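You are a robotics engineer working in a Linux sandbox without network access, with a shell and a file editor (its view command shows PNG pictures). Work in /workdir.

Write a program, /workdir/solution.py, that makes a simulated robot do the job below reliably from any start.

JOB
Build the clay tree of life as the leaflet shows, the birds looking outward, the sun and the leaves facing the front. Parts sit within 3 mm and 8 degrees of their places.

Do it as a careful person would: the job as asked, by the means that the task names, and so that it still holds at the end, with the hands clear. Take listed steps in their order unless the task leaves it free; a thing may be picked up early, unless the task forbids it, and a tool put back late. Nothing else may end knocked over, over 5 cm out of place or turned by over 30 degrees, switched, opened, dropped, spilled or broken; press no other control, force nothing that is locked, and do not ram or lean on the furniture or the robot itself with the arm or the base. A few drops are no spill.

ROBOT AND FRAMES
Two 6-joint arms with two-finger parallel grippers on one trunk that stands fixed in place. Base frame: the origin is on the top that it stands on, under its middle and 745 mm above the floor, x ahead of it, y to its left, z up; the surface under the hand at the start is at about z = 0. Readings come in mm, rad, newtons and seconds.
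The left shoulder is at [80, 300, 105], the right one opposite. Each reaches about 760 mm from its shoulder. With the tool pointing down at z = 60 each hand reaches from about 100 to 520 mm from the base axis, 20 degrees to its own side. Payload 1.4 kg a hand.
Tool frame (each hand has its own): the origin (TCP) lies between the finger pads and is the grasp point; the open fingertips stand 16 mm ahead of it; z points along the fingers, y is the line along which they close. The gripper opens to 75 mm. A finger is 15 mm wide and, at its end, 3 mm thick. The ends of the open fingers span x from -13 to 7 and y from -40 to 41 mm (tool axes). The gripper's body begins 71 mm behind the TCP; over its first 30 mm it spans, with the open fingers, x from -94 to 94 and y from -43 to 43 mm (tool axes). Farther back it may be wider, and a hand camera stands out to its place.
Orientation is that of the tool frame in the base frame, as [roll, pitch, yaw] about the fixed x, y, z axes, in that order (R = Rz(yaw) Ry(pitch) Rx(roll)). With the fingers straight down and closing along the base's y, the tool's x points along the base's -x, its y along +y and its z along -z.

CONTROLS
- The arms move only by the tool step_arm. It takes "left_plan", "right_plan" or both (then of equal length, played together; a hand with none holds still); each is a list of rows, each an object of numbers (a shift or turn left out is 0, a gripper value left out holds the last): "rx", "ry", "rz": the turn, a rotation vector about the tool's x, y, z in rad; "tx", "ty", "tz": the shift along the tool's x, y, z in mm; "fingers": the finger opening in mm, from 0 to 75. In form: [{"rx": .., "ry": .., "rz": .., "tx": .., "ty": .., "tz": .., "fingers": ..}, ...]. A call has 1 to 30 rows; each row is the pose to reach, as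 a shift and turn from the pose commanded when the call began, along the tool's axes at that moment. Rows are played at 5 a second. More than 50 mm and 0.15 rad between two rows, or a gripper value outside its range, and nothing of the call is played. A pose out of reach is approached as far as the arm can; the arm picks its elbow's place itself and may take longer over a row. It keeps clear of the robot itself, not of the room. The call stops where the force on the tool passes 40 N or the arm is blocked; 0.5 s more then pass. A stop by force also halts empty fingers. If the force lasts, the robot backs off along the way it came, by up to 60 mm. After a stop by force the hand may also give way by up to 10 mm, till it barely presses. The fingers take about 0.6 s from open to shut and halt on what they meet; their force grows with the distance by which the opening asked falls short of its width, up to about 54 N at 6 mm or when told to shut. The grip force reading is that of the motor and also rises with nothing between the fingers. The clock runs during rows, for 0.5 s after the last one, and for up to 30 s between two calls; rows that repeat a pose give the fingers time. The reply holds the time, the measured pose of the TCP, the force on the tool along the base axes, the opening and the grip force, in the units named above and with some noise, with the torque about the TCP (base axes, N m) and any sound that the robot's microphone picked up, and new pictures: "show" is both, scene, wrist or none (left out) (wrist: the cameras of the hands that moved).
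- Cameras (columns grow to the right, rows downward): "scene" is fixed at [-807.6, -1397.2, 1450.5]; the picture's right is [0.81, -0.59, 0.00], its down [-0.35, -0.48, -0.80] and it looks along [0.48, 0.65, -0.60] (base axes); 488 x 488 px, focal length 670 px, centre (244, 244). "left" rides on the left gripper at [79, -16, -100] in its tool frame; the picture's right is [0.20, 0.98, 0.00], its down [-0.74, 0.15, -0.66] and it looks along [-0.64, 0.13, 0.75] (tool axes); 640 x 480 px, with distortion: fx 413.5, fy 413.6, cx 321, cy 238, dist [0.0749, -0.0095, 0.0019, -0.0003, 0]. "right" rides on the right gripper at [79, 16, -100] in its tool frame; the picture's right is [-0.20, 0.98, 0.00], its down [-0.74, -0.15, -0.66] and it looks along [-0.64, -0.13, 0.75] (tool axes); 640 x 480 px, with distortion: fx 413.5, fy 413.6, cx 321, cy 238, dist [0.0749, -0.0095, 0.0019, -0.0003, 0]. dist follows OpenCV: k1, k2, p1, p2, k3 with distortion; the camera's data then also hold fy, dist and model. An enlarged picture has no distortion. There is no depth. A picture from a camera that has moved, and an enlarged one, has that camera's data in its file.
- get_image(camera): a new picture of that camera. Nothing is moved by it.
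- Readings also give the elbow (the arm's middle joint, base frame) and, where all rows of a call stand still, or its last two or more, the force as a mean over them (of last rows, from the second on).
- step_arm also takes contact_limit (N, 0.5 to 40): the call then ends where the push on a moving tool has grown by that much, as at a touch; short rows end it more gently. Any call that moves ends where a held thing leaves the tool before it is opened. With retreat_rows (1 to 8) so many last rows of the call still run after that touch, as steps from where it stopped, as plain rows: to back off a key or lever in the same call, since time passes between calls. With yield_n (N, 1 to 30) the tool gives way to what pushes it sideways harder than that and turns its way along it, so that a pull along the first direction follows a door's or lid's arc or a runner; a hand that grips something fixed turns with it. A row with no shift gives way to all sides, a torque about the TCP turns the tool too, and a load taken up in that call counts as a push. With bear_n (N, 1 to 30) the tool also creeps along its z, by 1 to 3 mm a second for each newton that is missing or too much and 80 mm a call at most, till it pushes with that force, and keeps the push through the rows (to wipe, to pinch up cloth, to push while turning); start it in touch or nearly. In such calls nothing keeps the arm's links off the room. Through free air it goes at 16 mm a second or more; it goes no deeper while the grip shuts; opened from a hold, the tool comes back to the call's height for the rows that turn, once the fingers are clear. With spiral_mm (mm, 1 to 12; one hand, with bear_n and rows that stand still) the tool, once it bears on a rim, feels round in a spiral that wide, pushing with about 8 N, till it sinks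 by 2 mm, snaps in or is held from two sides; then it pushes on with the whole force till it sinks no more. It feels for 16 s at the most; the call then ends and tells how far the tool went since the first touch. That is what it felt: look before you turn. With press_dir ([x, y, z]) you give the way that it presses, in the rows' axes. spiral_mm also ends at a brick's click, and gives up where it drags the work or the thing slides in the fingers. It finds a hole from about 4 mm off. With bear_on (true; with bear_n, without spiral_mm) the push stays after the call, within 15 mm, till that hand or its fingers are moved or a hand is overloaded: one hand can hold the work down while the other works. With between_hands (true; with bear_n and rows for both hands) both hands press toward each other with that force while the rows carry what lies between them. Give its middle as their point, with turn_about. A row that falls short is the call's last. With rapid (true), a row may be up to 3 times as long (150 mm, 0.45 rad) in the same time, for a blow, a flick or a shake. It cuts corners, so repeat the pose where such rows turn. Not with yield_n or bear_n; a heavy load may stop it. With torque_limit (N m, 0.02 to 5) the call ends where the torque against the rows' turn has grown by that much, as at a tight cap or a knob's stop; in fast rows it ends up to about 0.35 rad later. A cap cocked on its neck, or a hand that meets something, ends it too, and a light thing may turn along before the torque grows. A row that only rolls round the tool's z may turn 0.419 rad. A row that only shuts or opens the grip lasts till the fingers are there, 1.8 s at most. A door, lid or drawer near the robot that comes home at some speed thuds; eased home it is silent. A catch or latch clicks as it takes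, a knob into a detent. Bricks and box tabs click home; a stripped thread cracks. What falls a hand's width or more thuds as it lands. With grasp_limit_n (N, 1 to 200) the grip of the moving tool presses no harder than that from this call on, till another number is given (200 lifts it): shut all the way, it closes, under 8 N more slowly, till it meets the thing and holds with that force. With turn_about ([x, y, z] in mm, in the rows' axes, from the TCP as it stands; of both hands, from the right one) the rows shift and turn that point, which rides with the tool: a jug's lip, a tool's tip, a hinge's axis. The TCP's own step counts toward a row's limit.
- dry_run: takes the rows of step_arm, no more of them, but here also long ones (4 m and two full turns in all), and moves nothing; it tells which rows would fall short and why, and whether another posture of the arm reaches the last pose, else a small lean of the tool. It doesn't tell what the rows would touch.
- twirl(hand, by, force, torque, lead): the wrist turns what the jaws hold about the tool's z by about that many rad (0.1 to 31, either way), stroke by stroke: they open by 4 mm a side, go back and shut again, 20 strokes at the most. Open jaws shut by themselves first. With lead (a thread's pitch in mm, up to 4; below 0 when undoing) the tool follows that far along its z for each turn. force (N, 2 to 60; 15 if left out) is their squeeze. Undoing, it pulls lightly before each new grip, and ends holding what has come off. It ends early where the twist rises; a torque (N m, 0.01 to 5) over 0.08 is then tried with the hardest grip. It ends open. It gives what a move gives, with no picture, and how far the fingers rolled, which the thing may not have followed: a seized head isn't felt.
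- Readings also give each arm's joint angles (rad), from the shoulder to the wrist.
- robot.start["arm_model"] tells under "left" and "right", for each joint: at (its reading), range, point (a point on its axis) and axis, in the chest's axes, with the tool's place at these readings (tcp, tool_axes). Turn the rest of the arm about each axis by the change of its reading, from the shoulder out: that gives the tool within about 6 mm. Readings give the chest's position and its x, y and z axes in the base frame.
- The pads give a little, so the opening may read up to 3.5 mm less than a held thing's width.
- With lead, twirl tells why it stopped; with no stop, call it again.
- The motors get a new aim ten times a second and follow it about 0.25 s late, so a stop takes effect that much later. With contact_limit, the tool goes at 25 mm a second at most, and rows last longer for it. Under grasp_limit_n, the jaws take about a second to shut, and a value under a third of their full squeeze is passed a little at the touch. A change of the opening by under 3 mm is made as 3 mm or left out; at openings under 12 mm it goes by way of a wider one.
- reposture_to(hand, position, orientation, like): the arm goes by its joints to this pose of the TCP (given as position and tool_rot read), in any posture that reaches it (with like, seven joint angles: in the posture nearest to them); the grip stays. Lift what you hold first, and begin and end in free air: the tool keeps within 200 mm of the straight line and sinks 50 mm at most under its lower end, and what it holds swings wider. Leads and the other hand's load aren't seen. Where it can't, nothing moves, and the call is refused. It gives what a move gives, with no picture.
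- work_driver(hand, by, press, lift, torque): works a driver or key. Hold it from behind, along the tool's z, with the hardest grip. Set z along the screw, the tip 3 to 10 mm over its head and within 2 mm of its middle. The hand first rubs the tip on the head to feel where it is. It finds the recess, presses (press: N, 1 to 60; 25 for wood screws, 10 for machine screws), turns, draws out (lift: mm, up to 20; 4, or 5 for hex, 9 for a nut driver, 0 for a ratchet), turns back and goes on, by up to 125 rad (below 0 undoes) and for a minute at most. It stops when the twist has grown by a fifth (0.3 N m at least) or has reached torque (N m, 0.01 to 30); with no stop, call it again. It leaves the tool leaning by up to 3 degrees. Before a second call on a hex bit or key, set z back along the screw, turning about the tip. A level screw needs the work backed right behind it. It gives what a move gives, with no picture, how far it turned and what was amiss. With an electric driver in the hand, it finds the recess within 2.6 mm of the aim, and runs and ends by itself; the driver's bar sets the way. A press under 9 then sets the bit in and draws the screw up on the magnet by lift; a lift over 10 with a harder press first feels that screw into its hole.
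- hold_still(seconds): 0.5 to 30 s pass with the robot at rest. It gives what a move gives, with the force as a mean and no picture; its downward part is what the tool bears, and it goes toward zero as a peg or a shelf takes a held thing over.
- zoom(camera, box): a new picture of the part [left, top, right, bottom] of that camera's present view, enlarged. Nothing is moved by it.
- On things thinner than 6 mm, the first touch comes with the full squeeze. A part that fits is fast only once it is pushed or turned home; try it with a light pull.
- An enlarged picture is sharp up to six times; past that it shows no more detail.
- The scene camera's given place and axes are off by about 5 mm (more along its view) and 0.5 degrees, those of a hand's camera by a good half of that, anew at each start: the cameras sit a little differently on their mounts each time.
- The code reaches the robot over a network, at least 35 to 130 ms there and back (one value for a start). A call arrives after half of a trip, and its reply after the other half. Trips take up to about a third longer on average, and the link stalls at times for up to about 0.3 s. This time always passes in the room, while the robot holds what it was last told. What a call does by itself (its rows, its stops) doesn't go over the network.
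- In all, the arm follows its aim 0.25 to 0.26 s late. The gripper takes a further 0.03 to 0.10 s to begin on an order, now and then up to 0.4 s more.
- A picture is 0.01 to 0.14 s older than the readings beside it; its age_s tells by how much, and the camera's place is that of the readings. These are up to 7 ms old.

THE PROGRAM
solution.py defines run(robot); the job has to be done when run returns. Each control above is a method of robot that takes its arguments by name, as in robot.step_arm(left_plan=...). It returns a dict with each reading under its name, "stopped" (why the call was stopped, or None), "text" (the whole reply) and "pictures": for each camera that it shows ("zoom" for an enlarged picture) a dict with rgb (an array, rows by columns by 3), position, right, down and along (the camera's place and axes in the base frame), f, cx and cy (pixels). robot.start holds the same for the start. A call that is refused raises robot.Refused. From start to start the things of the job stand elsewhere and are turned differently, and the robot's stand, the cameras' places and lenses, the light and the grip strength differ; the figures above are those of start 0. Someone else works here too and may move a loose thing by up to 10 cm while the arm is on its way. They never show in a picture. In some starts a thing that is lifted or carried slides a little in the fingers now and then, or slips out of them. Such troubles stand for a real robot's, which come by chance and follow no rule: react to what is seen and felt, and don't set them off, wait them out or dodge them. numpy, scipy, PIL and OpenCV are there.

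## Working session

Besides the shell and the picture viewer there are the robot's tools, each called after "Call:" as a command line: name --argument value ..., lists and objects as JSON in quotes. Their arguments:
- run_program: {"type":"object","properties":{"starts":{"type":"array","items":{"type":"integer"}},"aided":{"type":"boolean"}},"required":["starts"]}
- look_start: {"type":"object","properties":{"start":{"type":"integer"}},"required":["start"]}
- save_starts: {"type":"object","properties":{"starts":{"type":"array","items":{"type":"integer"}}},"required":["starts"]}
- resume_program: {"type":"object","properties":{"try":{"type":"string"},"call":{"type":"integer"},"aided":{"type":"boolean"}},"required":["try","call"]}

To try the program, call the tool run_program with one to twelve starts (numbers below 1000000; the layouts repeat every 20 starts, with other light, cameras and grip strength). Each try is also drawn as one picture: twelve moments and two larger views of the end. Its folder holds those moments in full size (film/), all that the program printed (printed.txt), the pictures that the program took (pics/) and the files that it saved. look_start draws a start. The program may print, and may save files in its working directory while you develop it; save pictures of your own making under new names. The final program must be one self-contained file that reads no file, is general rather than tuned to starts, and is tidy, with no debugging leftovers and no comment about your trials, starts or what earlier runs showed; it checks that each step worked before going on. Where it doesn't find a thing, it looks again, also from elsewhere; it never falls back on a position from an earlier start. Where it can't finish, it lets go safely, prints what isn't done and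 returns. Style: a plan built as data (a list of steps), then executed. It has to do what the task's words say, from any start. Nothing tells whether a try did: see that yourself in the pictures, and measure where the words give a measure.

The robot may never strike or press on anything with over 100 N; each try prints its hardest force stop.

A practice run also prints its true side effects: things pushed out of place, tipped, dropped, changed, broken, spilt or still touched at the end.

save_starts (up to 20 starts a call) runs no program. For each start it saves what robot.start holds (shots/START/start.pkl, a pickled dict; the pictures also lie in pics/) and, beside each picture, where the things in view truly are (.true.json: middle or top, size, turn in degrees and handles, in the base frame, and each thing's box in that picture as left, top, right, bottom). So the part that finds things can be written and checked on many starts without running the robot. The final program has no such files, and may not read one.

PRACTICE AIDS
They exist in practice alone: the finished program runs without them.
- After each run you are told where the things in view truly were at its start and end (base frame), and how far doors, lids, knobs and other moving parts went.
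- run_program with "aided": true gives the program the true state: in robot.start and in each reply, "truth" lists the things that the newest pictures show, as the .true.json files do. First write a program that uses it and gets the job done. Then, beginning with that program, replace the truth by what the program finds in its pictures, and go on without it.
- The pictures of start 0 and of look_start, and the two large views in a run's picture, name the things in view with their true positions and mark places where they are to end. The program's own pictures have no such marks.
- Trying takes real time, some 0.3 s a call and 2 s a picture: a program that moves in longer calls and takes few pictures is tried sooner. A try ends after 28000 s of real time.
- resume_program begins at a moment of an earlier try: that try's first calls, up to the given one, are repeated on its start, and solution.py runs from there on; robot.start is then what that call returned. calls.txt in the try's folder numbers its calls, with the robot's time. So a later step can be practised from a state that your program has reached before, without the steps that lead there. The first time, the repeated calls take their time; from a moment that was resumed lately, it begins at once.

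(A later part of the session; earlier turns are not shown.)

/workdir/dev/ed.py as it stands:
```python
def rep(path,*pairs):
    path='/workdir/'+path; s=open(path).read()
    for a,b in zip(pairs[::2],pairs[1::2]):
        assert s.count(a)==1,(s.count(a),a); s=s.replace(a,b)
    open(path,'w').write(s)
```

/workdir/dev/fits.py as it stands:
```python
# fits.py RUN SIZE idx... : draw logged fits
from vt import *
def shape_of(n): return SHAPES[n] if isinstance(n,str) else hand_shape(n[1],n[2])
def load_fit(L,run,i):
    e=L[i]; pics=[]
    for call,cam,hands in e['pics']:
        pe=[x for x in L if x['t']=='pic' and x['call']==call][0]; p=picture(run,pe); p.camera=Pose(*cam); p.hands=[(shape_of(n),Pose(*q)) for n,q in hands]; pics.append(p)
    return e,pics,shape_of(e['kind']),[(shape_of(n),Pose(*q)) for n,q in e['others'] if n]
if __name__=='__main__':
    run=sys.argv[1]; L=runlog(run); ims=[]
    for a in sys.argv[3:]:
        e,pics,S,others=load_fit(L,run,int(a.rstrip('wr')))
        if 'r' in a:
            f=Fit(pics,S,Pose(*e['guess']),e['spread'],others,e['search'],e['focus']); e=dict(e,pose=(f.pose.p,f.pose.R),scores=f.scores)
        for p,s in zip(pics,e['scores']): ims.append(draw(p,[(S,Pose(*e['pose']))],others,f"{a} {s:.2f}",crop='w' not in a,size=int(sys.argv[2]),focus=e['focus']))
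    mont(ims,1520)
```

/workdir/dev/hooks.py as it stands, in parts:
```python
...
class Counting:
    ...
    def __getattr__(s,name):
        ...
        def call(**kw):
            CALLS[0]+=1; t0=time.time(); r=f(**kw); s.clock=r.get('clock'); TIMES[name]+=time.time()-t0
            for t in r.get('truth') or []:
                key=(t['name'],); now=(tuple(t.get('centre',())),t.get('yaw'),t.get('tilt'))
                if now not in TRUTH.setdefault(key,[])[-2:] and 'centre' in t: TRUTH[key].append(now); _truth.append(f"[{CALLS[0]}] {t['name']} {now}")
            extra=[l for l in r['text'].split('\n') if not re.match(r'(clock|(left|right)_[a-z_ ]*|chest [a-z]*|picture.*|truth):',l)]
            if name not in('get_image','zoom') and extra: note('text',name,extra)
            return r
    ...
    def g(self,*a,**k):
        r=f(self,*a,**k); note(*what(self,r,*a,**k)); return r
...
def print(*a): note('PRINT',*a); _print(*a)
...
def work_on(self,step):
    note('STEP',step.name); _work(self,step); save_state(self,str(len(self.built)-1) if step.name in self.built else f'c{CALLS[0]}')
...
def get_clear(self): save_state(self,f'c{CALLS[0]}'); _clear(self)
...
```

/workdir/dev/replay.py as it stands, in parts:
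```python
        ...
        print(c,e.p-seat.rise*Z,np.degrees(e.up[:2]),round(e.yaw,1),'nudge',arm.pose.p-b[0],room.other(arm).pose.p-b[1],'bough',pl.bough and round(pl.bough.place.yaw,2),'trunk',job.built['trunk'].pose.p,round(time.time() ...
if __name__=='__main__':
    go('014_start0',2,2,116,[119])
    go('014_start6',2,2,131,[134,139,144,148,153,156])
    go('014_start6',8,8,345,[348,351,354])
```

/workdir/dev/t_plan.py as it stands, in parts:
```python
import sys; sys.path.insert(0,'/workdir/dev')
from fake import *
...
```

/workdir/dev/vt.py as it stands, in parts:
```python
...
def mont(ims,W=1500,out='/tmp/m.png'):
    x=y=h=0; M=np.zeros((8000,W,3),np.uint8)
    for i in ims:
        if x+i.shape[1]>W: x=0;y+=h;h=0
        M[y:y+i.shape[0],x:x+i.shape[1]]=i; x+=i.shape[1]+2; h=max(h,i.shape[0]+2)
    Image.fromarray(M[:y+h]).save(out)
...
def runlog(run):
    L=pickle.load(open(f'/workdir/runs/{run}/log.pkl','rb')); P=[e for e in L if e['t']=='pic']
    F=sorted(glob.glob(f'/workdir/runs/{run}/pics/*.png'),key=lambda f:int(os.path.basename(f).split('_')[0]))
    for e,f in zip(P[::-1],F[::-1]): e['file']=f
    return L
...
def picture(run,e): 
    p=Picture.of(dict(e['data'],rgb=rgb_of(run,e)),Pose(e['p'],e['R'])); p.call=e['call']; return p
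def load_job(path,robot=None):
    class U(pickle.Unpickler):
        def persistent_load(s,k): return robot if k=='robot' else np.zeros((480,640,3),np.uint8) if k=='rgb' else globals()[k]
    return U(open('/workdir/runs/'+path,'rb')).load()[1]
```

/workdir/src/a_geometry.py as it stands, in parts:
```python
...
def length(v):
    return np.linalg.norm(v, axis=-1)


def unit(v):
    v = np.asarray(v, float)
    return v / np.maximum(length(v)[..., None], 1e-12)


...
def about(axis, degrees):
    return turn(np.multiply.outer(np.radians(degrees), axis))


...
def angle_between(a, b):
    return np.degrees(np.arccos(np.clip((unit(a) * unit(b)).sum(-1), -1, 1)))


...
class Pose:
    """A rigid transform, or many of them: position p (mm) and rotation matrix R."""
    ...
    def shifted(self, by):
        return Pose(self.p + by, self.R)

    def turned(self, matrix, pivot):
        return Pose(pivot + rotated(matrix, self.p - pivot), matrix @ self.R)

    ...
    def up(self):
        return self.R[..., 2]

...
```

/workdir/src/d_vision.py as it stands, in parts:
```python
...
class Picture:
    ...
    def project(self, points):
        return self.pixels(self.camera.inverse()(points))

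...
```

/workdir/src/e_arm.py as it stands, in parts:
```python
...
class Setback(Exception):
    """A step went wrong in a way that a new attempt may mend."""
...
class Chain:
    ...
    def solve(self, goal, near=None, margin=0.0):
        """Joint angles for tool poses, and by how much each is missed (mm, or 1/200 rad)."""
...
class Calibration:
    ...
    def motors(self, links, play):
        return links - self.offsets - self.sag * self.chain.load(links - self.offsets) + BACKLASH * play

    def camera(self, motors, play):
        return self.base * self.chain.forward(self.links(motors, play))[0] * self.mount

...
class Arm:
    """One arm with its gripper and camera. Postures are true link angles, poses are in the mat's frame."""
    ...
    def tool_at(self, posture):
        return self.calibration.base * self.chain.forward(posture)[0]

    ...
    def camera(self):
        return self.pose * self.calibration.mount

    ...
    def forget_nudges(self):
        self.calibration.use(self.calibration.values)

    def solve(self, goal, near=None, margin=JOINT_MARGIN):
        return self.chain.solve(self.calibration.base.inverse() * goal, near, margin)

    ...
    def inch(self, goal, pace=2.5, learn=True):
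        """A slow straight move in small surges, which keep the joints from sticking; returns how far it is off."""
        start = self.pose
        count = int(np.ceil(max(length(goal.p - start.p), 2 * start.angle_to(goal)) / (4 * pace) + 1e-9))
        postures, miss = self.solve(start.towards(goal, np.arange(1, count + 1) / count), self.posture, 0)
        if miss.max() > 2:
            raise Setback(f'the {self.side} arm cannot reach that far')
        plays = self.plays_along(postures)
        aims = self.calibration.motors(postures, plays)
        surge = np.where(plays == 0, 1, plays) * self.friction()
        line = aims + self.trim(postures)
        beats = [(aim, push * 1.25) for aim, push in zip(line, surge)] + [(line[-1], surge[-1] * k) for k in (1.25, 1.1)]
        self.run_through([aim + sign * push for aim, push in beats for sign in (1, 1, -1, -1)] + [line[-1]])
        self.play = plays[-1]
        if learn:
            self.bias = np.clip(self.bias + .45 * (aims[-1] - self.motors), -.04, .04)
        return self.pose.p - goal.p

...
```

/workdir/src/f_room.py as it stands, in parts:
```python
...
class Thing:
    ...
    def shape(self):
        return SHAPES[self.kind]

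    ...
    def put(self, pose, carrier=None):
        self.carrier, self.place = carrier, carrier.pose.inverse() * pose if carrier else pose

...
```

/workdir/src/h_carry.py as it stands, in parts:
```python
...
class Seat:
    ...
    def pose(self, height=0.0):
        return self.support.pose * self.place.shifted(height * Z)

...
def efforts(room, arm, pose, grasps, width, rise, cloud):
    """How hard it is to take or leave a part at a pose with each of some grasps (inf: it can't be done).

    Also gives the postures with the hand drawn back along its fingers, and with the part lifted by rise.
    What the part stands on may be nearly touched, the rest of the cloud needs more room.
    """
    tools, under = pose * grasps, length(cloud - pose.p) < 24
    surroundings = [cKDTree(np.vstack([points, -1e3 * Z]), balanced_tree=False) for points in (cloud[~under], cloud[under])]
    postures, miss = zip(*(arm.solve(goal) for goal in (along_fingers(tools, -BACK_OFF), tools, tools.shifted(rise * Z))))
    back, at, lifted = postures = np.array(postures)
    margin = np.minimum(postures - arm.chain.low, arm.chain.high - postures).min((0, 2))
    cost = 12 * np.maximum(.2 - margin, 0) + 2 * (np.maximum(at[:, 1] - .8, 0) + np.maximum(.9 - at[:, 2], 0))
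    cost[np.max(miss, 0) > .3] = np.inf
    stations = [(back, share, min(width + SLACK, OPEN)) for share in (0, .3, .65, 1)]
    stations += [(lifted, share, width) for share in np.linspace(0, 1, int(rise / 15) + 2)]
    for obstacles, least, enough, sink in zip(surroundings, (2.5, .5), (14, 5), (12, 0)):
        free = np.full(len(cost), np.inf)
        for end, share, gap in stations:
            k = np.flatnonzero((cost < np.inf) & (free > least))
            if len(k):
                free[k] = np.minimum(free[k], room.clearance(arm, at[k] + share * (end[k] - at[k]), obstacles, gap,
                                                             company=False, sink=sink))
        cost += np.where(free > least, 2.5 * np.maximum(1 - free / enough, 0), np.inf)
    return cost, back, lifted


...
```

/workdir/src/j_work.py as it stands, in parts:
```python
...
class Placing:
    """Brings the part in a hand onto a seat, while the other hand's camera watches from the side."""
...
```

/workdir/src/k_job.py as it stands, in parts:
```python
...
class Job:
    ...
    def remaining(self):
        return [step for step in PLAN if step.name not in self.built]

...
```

```bash
cd /workdir/dev && sed -i "s/|picture.\*|truth):'/|picture.*|truth|(left|right) joints allow.*):'/" hooks.py && cat > /tmp/t3.py <<'E'
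import sys; sys.path.insert(0,'/workdir/dev')
from fits import *
ims=[]
for run in ('016_start21','016_start24','016_start26','014_start6'):
    L=runlog(run); seen=set()
    for i,e in enumerate(L):
        if e['t']=='fit' and e['kind'] in('leaf',) and not e['quiet'] and e['score']>.3:
            e,pics,S,others=load_fit(L,run,i)
            for p in pics:
                P=Pose(*e['pose']); d=unit(p.camera.p-P.p); key=tuple((d*2).round())
                if key in seen or abs(d[0])<.25: continue
                seen.add(key); uv=p.project(P(S.points)); lo=np.maximum(uv.min(0)-10,0).astype(int); hi=(uv.max(0)+10).astype(int)
                im=np.clip(p.rgb,0,255).astype(np.uint8)[lo[1]:hi[1],lo[0]:hi[0]][::-1,::-1]; k=230/max(im.shape[:2]); im=cv2.resize(im,None,fx=k,fy=k,interpolation=cv2.INTER_AREA)
                cv2.putText(im,f"{run[-2:]} c{p.call} x{d[0]:.1f} y{P.yaw:.0f}",(2,12),0,.42,(255,255,0),1); ims.append(im)
mont(ims[:24],1400)
E
python3 /tmp/t3.py
```

```text
(no output)
```

View /tmp/m.png

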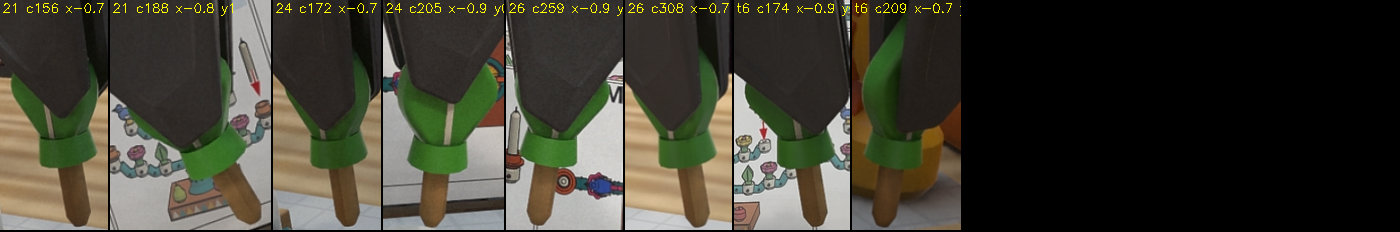

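```bash
cd /workdir/dev && cat > /tmp/t3.py <<'E'
import sys; sys.path.insert(0,'/workdir/dev')
from fits import *
ims=[]; C=[]
for run in ('016_start23','016_start25','016_start26','016_start27','014_start6','016_start22'):
    L=runlog(run)
    for e in L:
        if e['t']=='pic':
            for name,P in (('sun',np.array([330.7,-341.5,47])),('leaf',np.array([331,289,34.])),('leaf',np.array([245.6,-283,34.]))):
                if name=='leaf' and e['call']>60: continue
                loc=(P-e['p'])@e['R']; d=e['data']; uv=np.array([d['cx'],d['cy']])+d['f']*loc[:2]/loc[2]; v=unit(e['p']-P)
                if loc[2]>0 and 30<uv[0]<610 and 30<uv[1]<300: C.append((name,v[0],d['f']/loc[2],run,e,P))
for name in('sun','leaf'):
  for sign in(1,-1):
    for c in sorted([c for c in C if c[0]==name],key=lambda c:-sign*c[1]*c[2])[:5]:
        p=picture(c[3],c[4]); uv=p.project(c[5][None])[0]; r=c[2]*(38 if name=='sun' else 24); lo=np.maximum(uv-r,0).astype(int); hi=(uv+r).astype(int)
        im=np.clip(p.rgb,0,255).astype(np.uint8)[lo[1]:hi[1],lo[0]:hi[0]][::-1,::-1]; im=cv2.resize(im,(220,220),interpolation=cv2.INTER_CUBIC)
        cv2.putText(im,f"{name} x{c[1]:.1f}",(2,12),0,.42,(255,255,0),1); ims.append(im)
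mont(ims,1120)
E
python3 /tmp/t3.py
```

```text
(no output)
```

View /tmp/m.png

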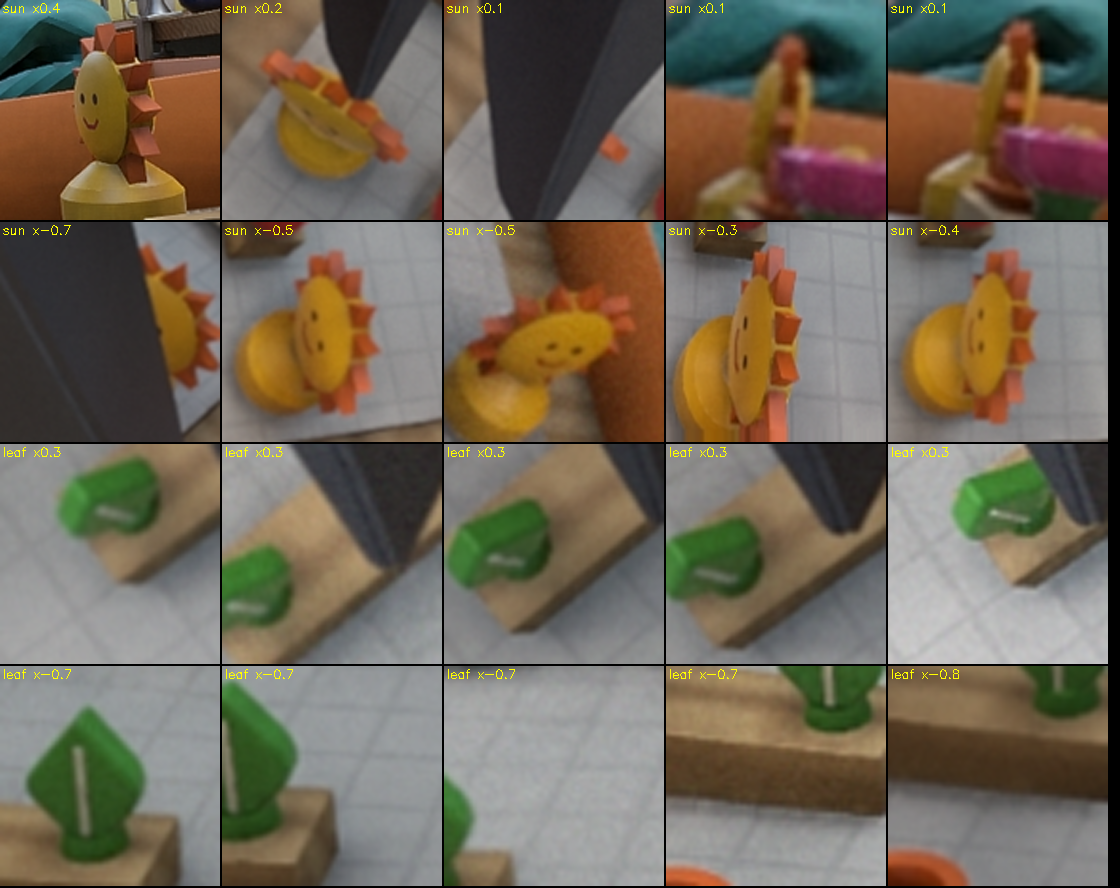

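```bash
cd /workdir/dev
cat > sim.py <<'E'
# kinematic run of the plan without vision: sim.py RUN/state.pkl [dx dy [dyaw]]
from vt import *
V=[False]
def place(arm,q): arm.motors=arm.calibration.motors(q,arm.play)
ROWS=[0]
def sweep(s,P,fingers=None):
    place(s,P[-1]); ROWS[0]+=len(P)
    if fingers is not None: s.gap=fingers
def inch(s,goal,pace=0,learn=True):
    q,m=s.solve(goal,s.posture,0)
    if m>2: raise Setback('cannot reach')
    place(s,q); return np.zeros(3)
def set_fingers(s,o,**k):
    if o==0: s.gap=JOB[0].carry.width
def release(s,o): s.held=None; s.gap=o
Arm.sweep,Arm.inch,Arm.set_fingers,Arm.release,Arm.anchor=sweep,inch,set_fingers,release,lambda s:0
def close_look(*a): return True
Placing.sight=Placing.view_bough=lambda *a:0
JOB=[None]; OUT=[]
_take=take
def take(room,c):
    yw=lambda g:round(np.degrees(np.arctan2(-g.R[0,1],g.R[1,1]))); g=c.thing.pose*c.grasp
    OUT.append(f"{c.thing.kind:14}{c.thing.pose.p[:2].round()} {c.arm.side:5} yaw {yw(g)} -> {yw(c.arm.tool_at(c.arrival))} pitch {np.degrees(np.arccos(-c.grasp.up[2])):.0f} cost {c.cost:.1f}"); _take(room,c)
_arr=Placing.arrive
def arrive(s):
    _arr(s); w=s.watcher.camera.p-s.mouth; o=s.arm.camera.p-s.mouth; OUT[-1]+=f" watcher {w.round()} angle {angle_between(w,o):.0f}"
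Placing.arrive=arrive
def prepare(path,shift=(0,0,0),front=True):
    job=load_job(path); JOB[0]=job
    for a in job.room.arms: a.forget_nudges(); a.carrier=None
    for t in job.room.things:
        if front and t.kind in('leaf','sun') and not t.carrier and abs(t.pose.yaw)>90: t.put(t.pose*Pose(R=about(Z,180)))
    t=job.built['trunk']; t.put(t.pose.turned(about(Z,shift[2]),t.pose.p).shifted([shift[0],shift[1],0]))
    return job
def play(job,verbose=True):
    fails=0
    while job.remaining() and fails<2:
        st=job.remaining()[0]; t=time.time(); n=len(OUT)
        try: job.work_on(st)
        except Setback as e: fails+=1; OUT.append(f'!! {st.name}: {e}'); job.get_clear()
        if len(OUT)>n: OUT[-1]+=f' ({time.time()-t:.0f}s)'
        if verbose:
            for l in OUT[n:]: print(l,flush=True)
    return not job.remaining()
if __name__=='__main__':
    a=sys.argv; play(prepare(a[1],[float(x) for x in (a[2:]+['0']*3)[:3]]))
E
python3 - <<'E'
from ed import rep
rep('src/h_carry.py',"""    tools, under = pose * grasps, length(cloud - pose.p) < 24
""","""    tools, under, arm = pose * grasps, length(cloud - pose.p) < 24, copy(arm)
    arm.held = None
""")
E
export OMP_NUM_THREADS=1; (python3 sim.py 016_start20/state_0.pkl > /tmp/s20.txt 2>&1 &) ; python3 sim.py 016_start21/state_9.pkl; sleep 20; cat /tmp/s20.txt
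```

```text
Traceback (most recent call last):
  File "/workdir/dev/sim.py", line 46, in <module>
    a=sys.argv; play(prepare(a[1],[float(x) for x in (a[2:]+['0']*3)[:3]]))
                ~~~~^^^^^^^^^^^^^^^^^^^^^^^^^^^^^^^^^^^^^^^^^^^^^^^^^^^^^^^
  File "/workdir/dev/sim.py", line 39, in play
    try: job.work_on(st)
         ~~~~~~~~~~~^^^^
  File "/workdir/src/k_job.py", line 82, in work_on
    target = self.redirect(seat) if any(arm.held for arm in self.room.arms) else self.fetch(step, seat)
                                                                                 ~~~~~~~~~~^^^^^^^^^^^^
  File "/workdir/src/k_job.py", line 66, in fetch
    take(room, self.carry)
    ~~~~^^^^^^^^^^^^^^^^^^
  File "/workdir/src/j_work.py", line 24, in take
    if not close_look(room, arm, thing, FAR, (5, 10), petal_turns(thing.kind, thing.pose)[1:]):
           ~~~~~~~~~~^^^^^^^^^^^^^^^^^^^^^^^^^^^^^^^^^^^^^^^^^^^^^^^^^^^^^^^^^^^^^^^^^^^^^^^^^
  File "/workdir/src/j_work.py", line 9, in close_look
    picture = arm.look_at(thing.box(searches[-1] + 3))
  File "/workdir/src/e_arm.py", line 324, in look_at
    return self.placed(self.robot.zoom(camera=self.side, box=box)['pictures']['zoom'])
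                       ^^^^^^^^^^^^^^^
AttributeError: 'NoneType' object has no attribute 'zoom'Traceback (most recent call last):
  File "/workdir/dev/sim.py", line 46, in <module>
    a=sys.argv; play(prepare(a[1],[float(x) for x in (a[2:]+['0']*3)[:3]]))
                ~~~~^^^^^^^^^^^^^^^^^^^^^^^^^^^^^^^^^^^^^^^^^^^^^^^^^^^^^^^
  File "/workdir/dev/sim.py", line 39, in play
    try: job.work_on(st)
         ~~~~~~~~~~~^^^^
  File "/workdir/src/k_job.py", line 82, in work_on
    target = self.redirect(seat) if any(arm.held for arm in self.room.arms) else self.fetch(step, seat)
                                                                                 ~~~~~~~~~~^^^^^^^^^^^^
  File "/workdir/src/k_job.py", line 66, in fetch
    take(room, self.carry)
    ~~~~^^^^^^^^^^^^^^^^^^
  File "/workdir/src/j_work.py", line 24, in take
    if not close_look(room, arm, thing, FAR, (5, 10), petal_turns(thing.kind, thing.pose)[1:]):
           ~~~~~~~~~~^^^^^^^^^^^^^^^^^^^^^^^^^^^^^^^^^^^^^^^^^^^^^^^^^^^^^^^^^^^^^^^^^^^^^^^^^
  File "/workdir/src/j_work.py", line 9, in close_look
    picture = arm.look_at(thing.box(searches[-1] + 3))
  File "/workdir/src/e_arm.py", line 324, in look_at
    return self.placed(self.robot.zoom(camera=self.side, box=box)['pictures']['zoom'])
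                       ^^^^^^^^^^^^^^^
AttributeError: 'NoneType' object has no attribute 'zoom'
```

```bash
cd /workdir/dev && sed -i "s/^from vt import \*/exec(open('\/workdir\/dev\/vt.py').read())/" sim.py && export OMP_NUM_THREADS=1; (python3 sim.py 016_start20/state_0.pkl > /tmp/s20.txt 2>&1 &) ; python3 sim.py 016_start21/state_9.pkl 2>&1 | tail -20; sleep 30; tail -25 /tmp/s20.txt
```

```text
bead          [310. 463.] left  yaw 106 -> 0 pitch 35 cost 4.9
!! bead: the other hand finds no place to watch from (5s)
!! bead: the other hand finds no place to watch from (3s)
pear          [311. 405.] left  yaw 89 -> -45 pitch 35 cost 7.3 watcher [-143. -214.  110.] angle 81 (5s)
apple         [ 311. -284.] right yaw -72 -> 45 pitch 35 cost 7.9 watcher [-82. 243. 112.] angle 91 (4s)
long bough    [440. 315.] left  yaw -75 -> -75 pitch 45 cost 6.1 watcher [-200. -286.  -23.] angle 123 (3s)
leaf          [311. 289.] left  yaw 88 -> 90 pitch 0 cost 6.2 watcher [-198. -244.  154.] angle 49 (3s)
leaf          [ 226. -283.] right yaw 91 -> -90 pitch 5 cost 5.9 watcher [-102.  304.  140.] angle 41 (7s)
leaf          [ 226. -283.] right yaw -90 -> 90 pitch 25 cost 6.1 watcher [-292.  113.  157.] angle 80 (2s)
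pink flower   [226. 348.] left  yaw -75 -> -75 pitch 20 cost 2.0 watcher [-198. -244.  154.] angle 88 (7s)
pink flower   [ 311. -167.] right yaw 90 -> 90 pitch 25 cost 1.7 watcher [-242.   99.  100.] angle 85 (4s)
```

```bash
cd /workdir; wc -l src/*; cat /tmp/s20.txt | tail -40
```

```text
   125 src/a_geometry.py
   135 src/b_mesh.py
    96 src/c_models.py
   279 src/d_vision.py
    65 src/d_zgrid.py
   326 src/e_arm.py
   194 src/f_room.py
    51 src/g_plan.py
   144 src/h_carry.py
   208 src/i_find.py
    76 src/i_sight.py
   162 src/j_work.py
   139 src/k_job.py
  2000 total
pear          [311. 405.] left  yaw 89 -> -45 pitch 35 cost 7.3 watcher [-143. -214.  110.] angle 81 (5s)
apple         [ 311. -284.] right yaw -72 -> 45 pitch 35 cost 7.9 watcher [-82. 243. 112.] angle 91 (4s)
long bough    [440. 315.] left  yaw -75 -> -75 pitch 45 cost 6.1 watcher [-200. -286.  -23.] angle 123 (3s)
leaf          [311. 289.] left  yaw 88 -> 90 pitch 0 cost 6.2 watcher [-198. -244.  154.] angle 49 (3s)
leaf          [ 226. -283.] right yaw 91 -> -90 pitch 5 cost 5.9 watcher [-102.  304.  140.] angle 41 (7s)
leaf          [ 226. -283.] right yaw -90 -> 90 pitch 25 cost 6.1 watcher [-292.  113.  157.] angle 80 (2s)
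pink flower   [226. 348.] left  yaw -75 -> -75 pitch 20 cost 2.0 watcher [-198. -244.  154.] angle 88 (7s)
pink flower   [ 311. -167.] right yaw 90 -> 90 pitch 25 cost 1.7 watcher [-242.   99.  100.] angle 85 (4s)
holder        [226. 288.] left  yaw -59 -> -45 pitch 25 cost 1.3 watcher [-143. -214.  110.] angle 77 (7s)
holder        [ 311. -225.] right yaw 75 -> 75 pitch 25 cost 2.0 watcher [-192.  170.  112.] angle 85 (5s)
bead          [311. 463.] left  yaw 104 -> 0 pitch 35 cost 4.8
!! bead: the other hand finds no place to watch from (4s)
!! bead: the other hand finds no place to watch from (3s)
```

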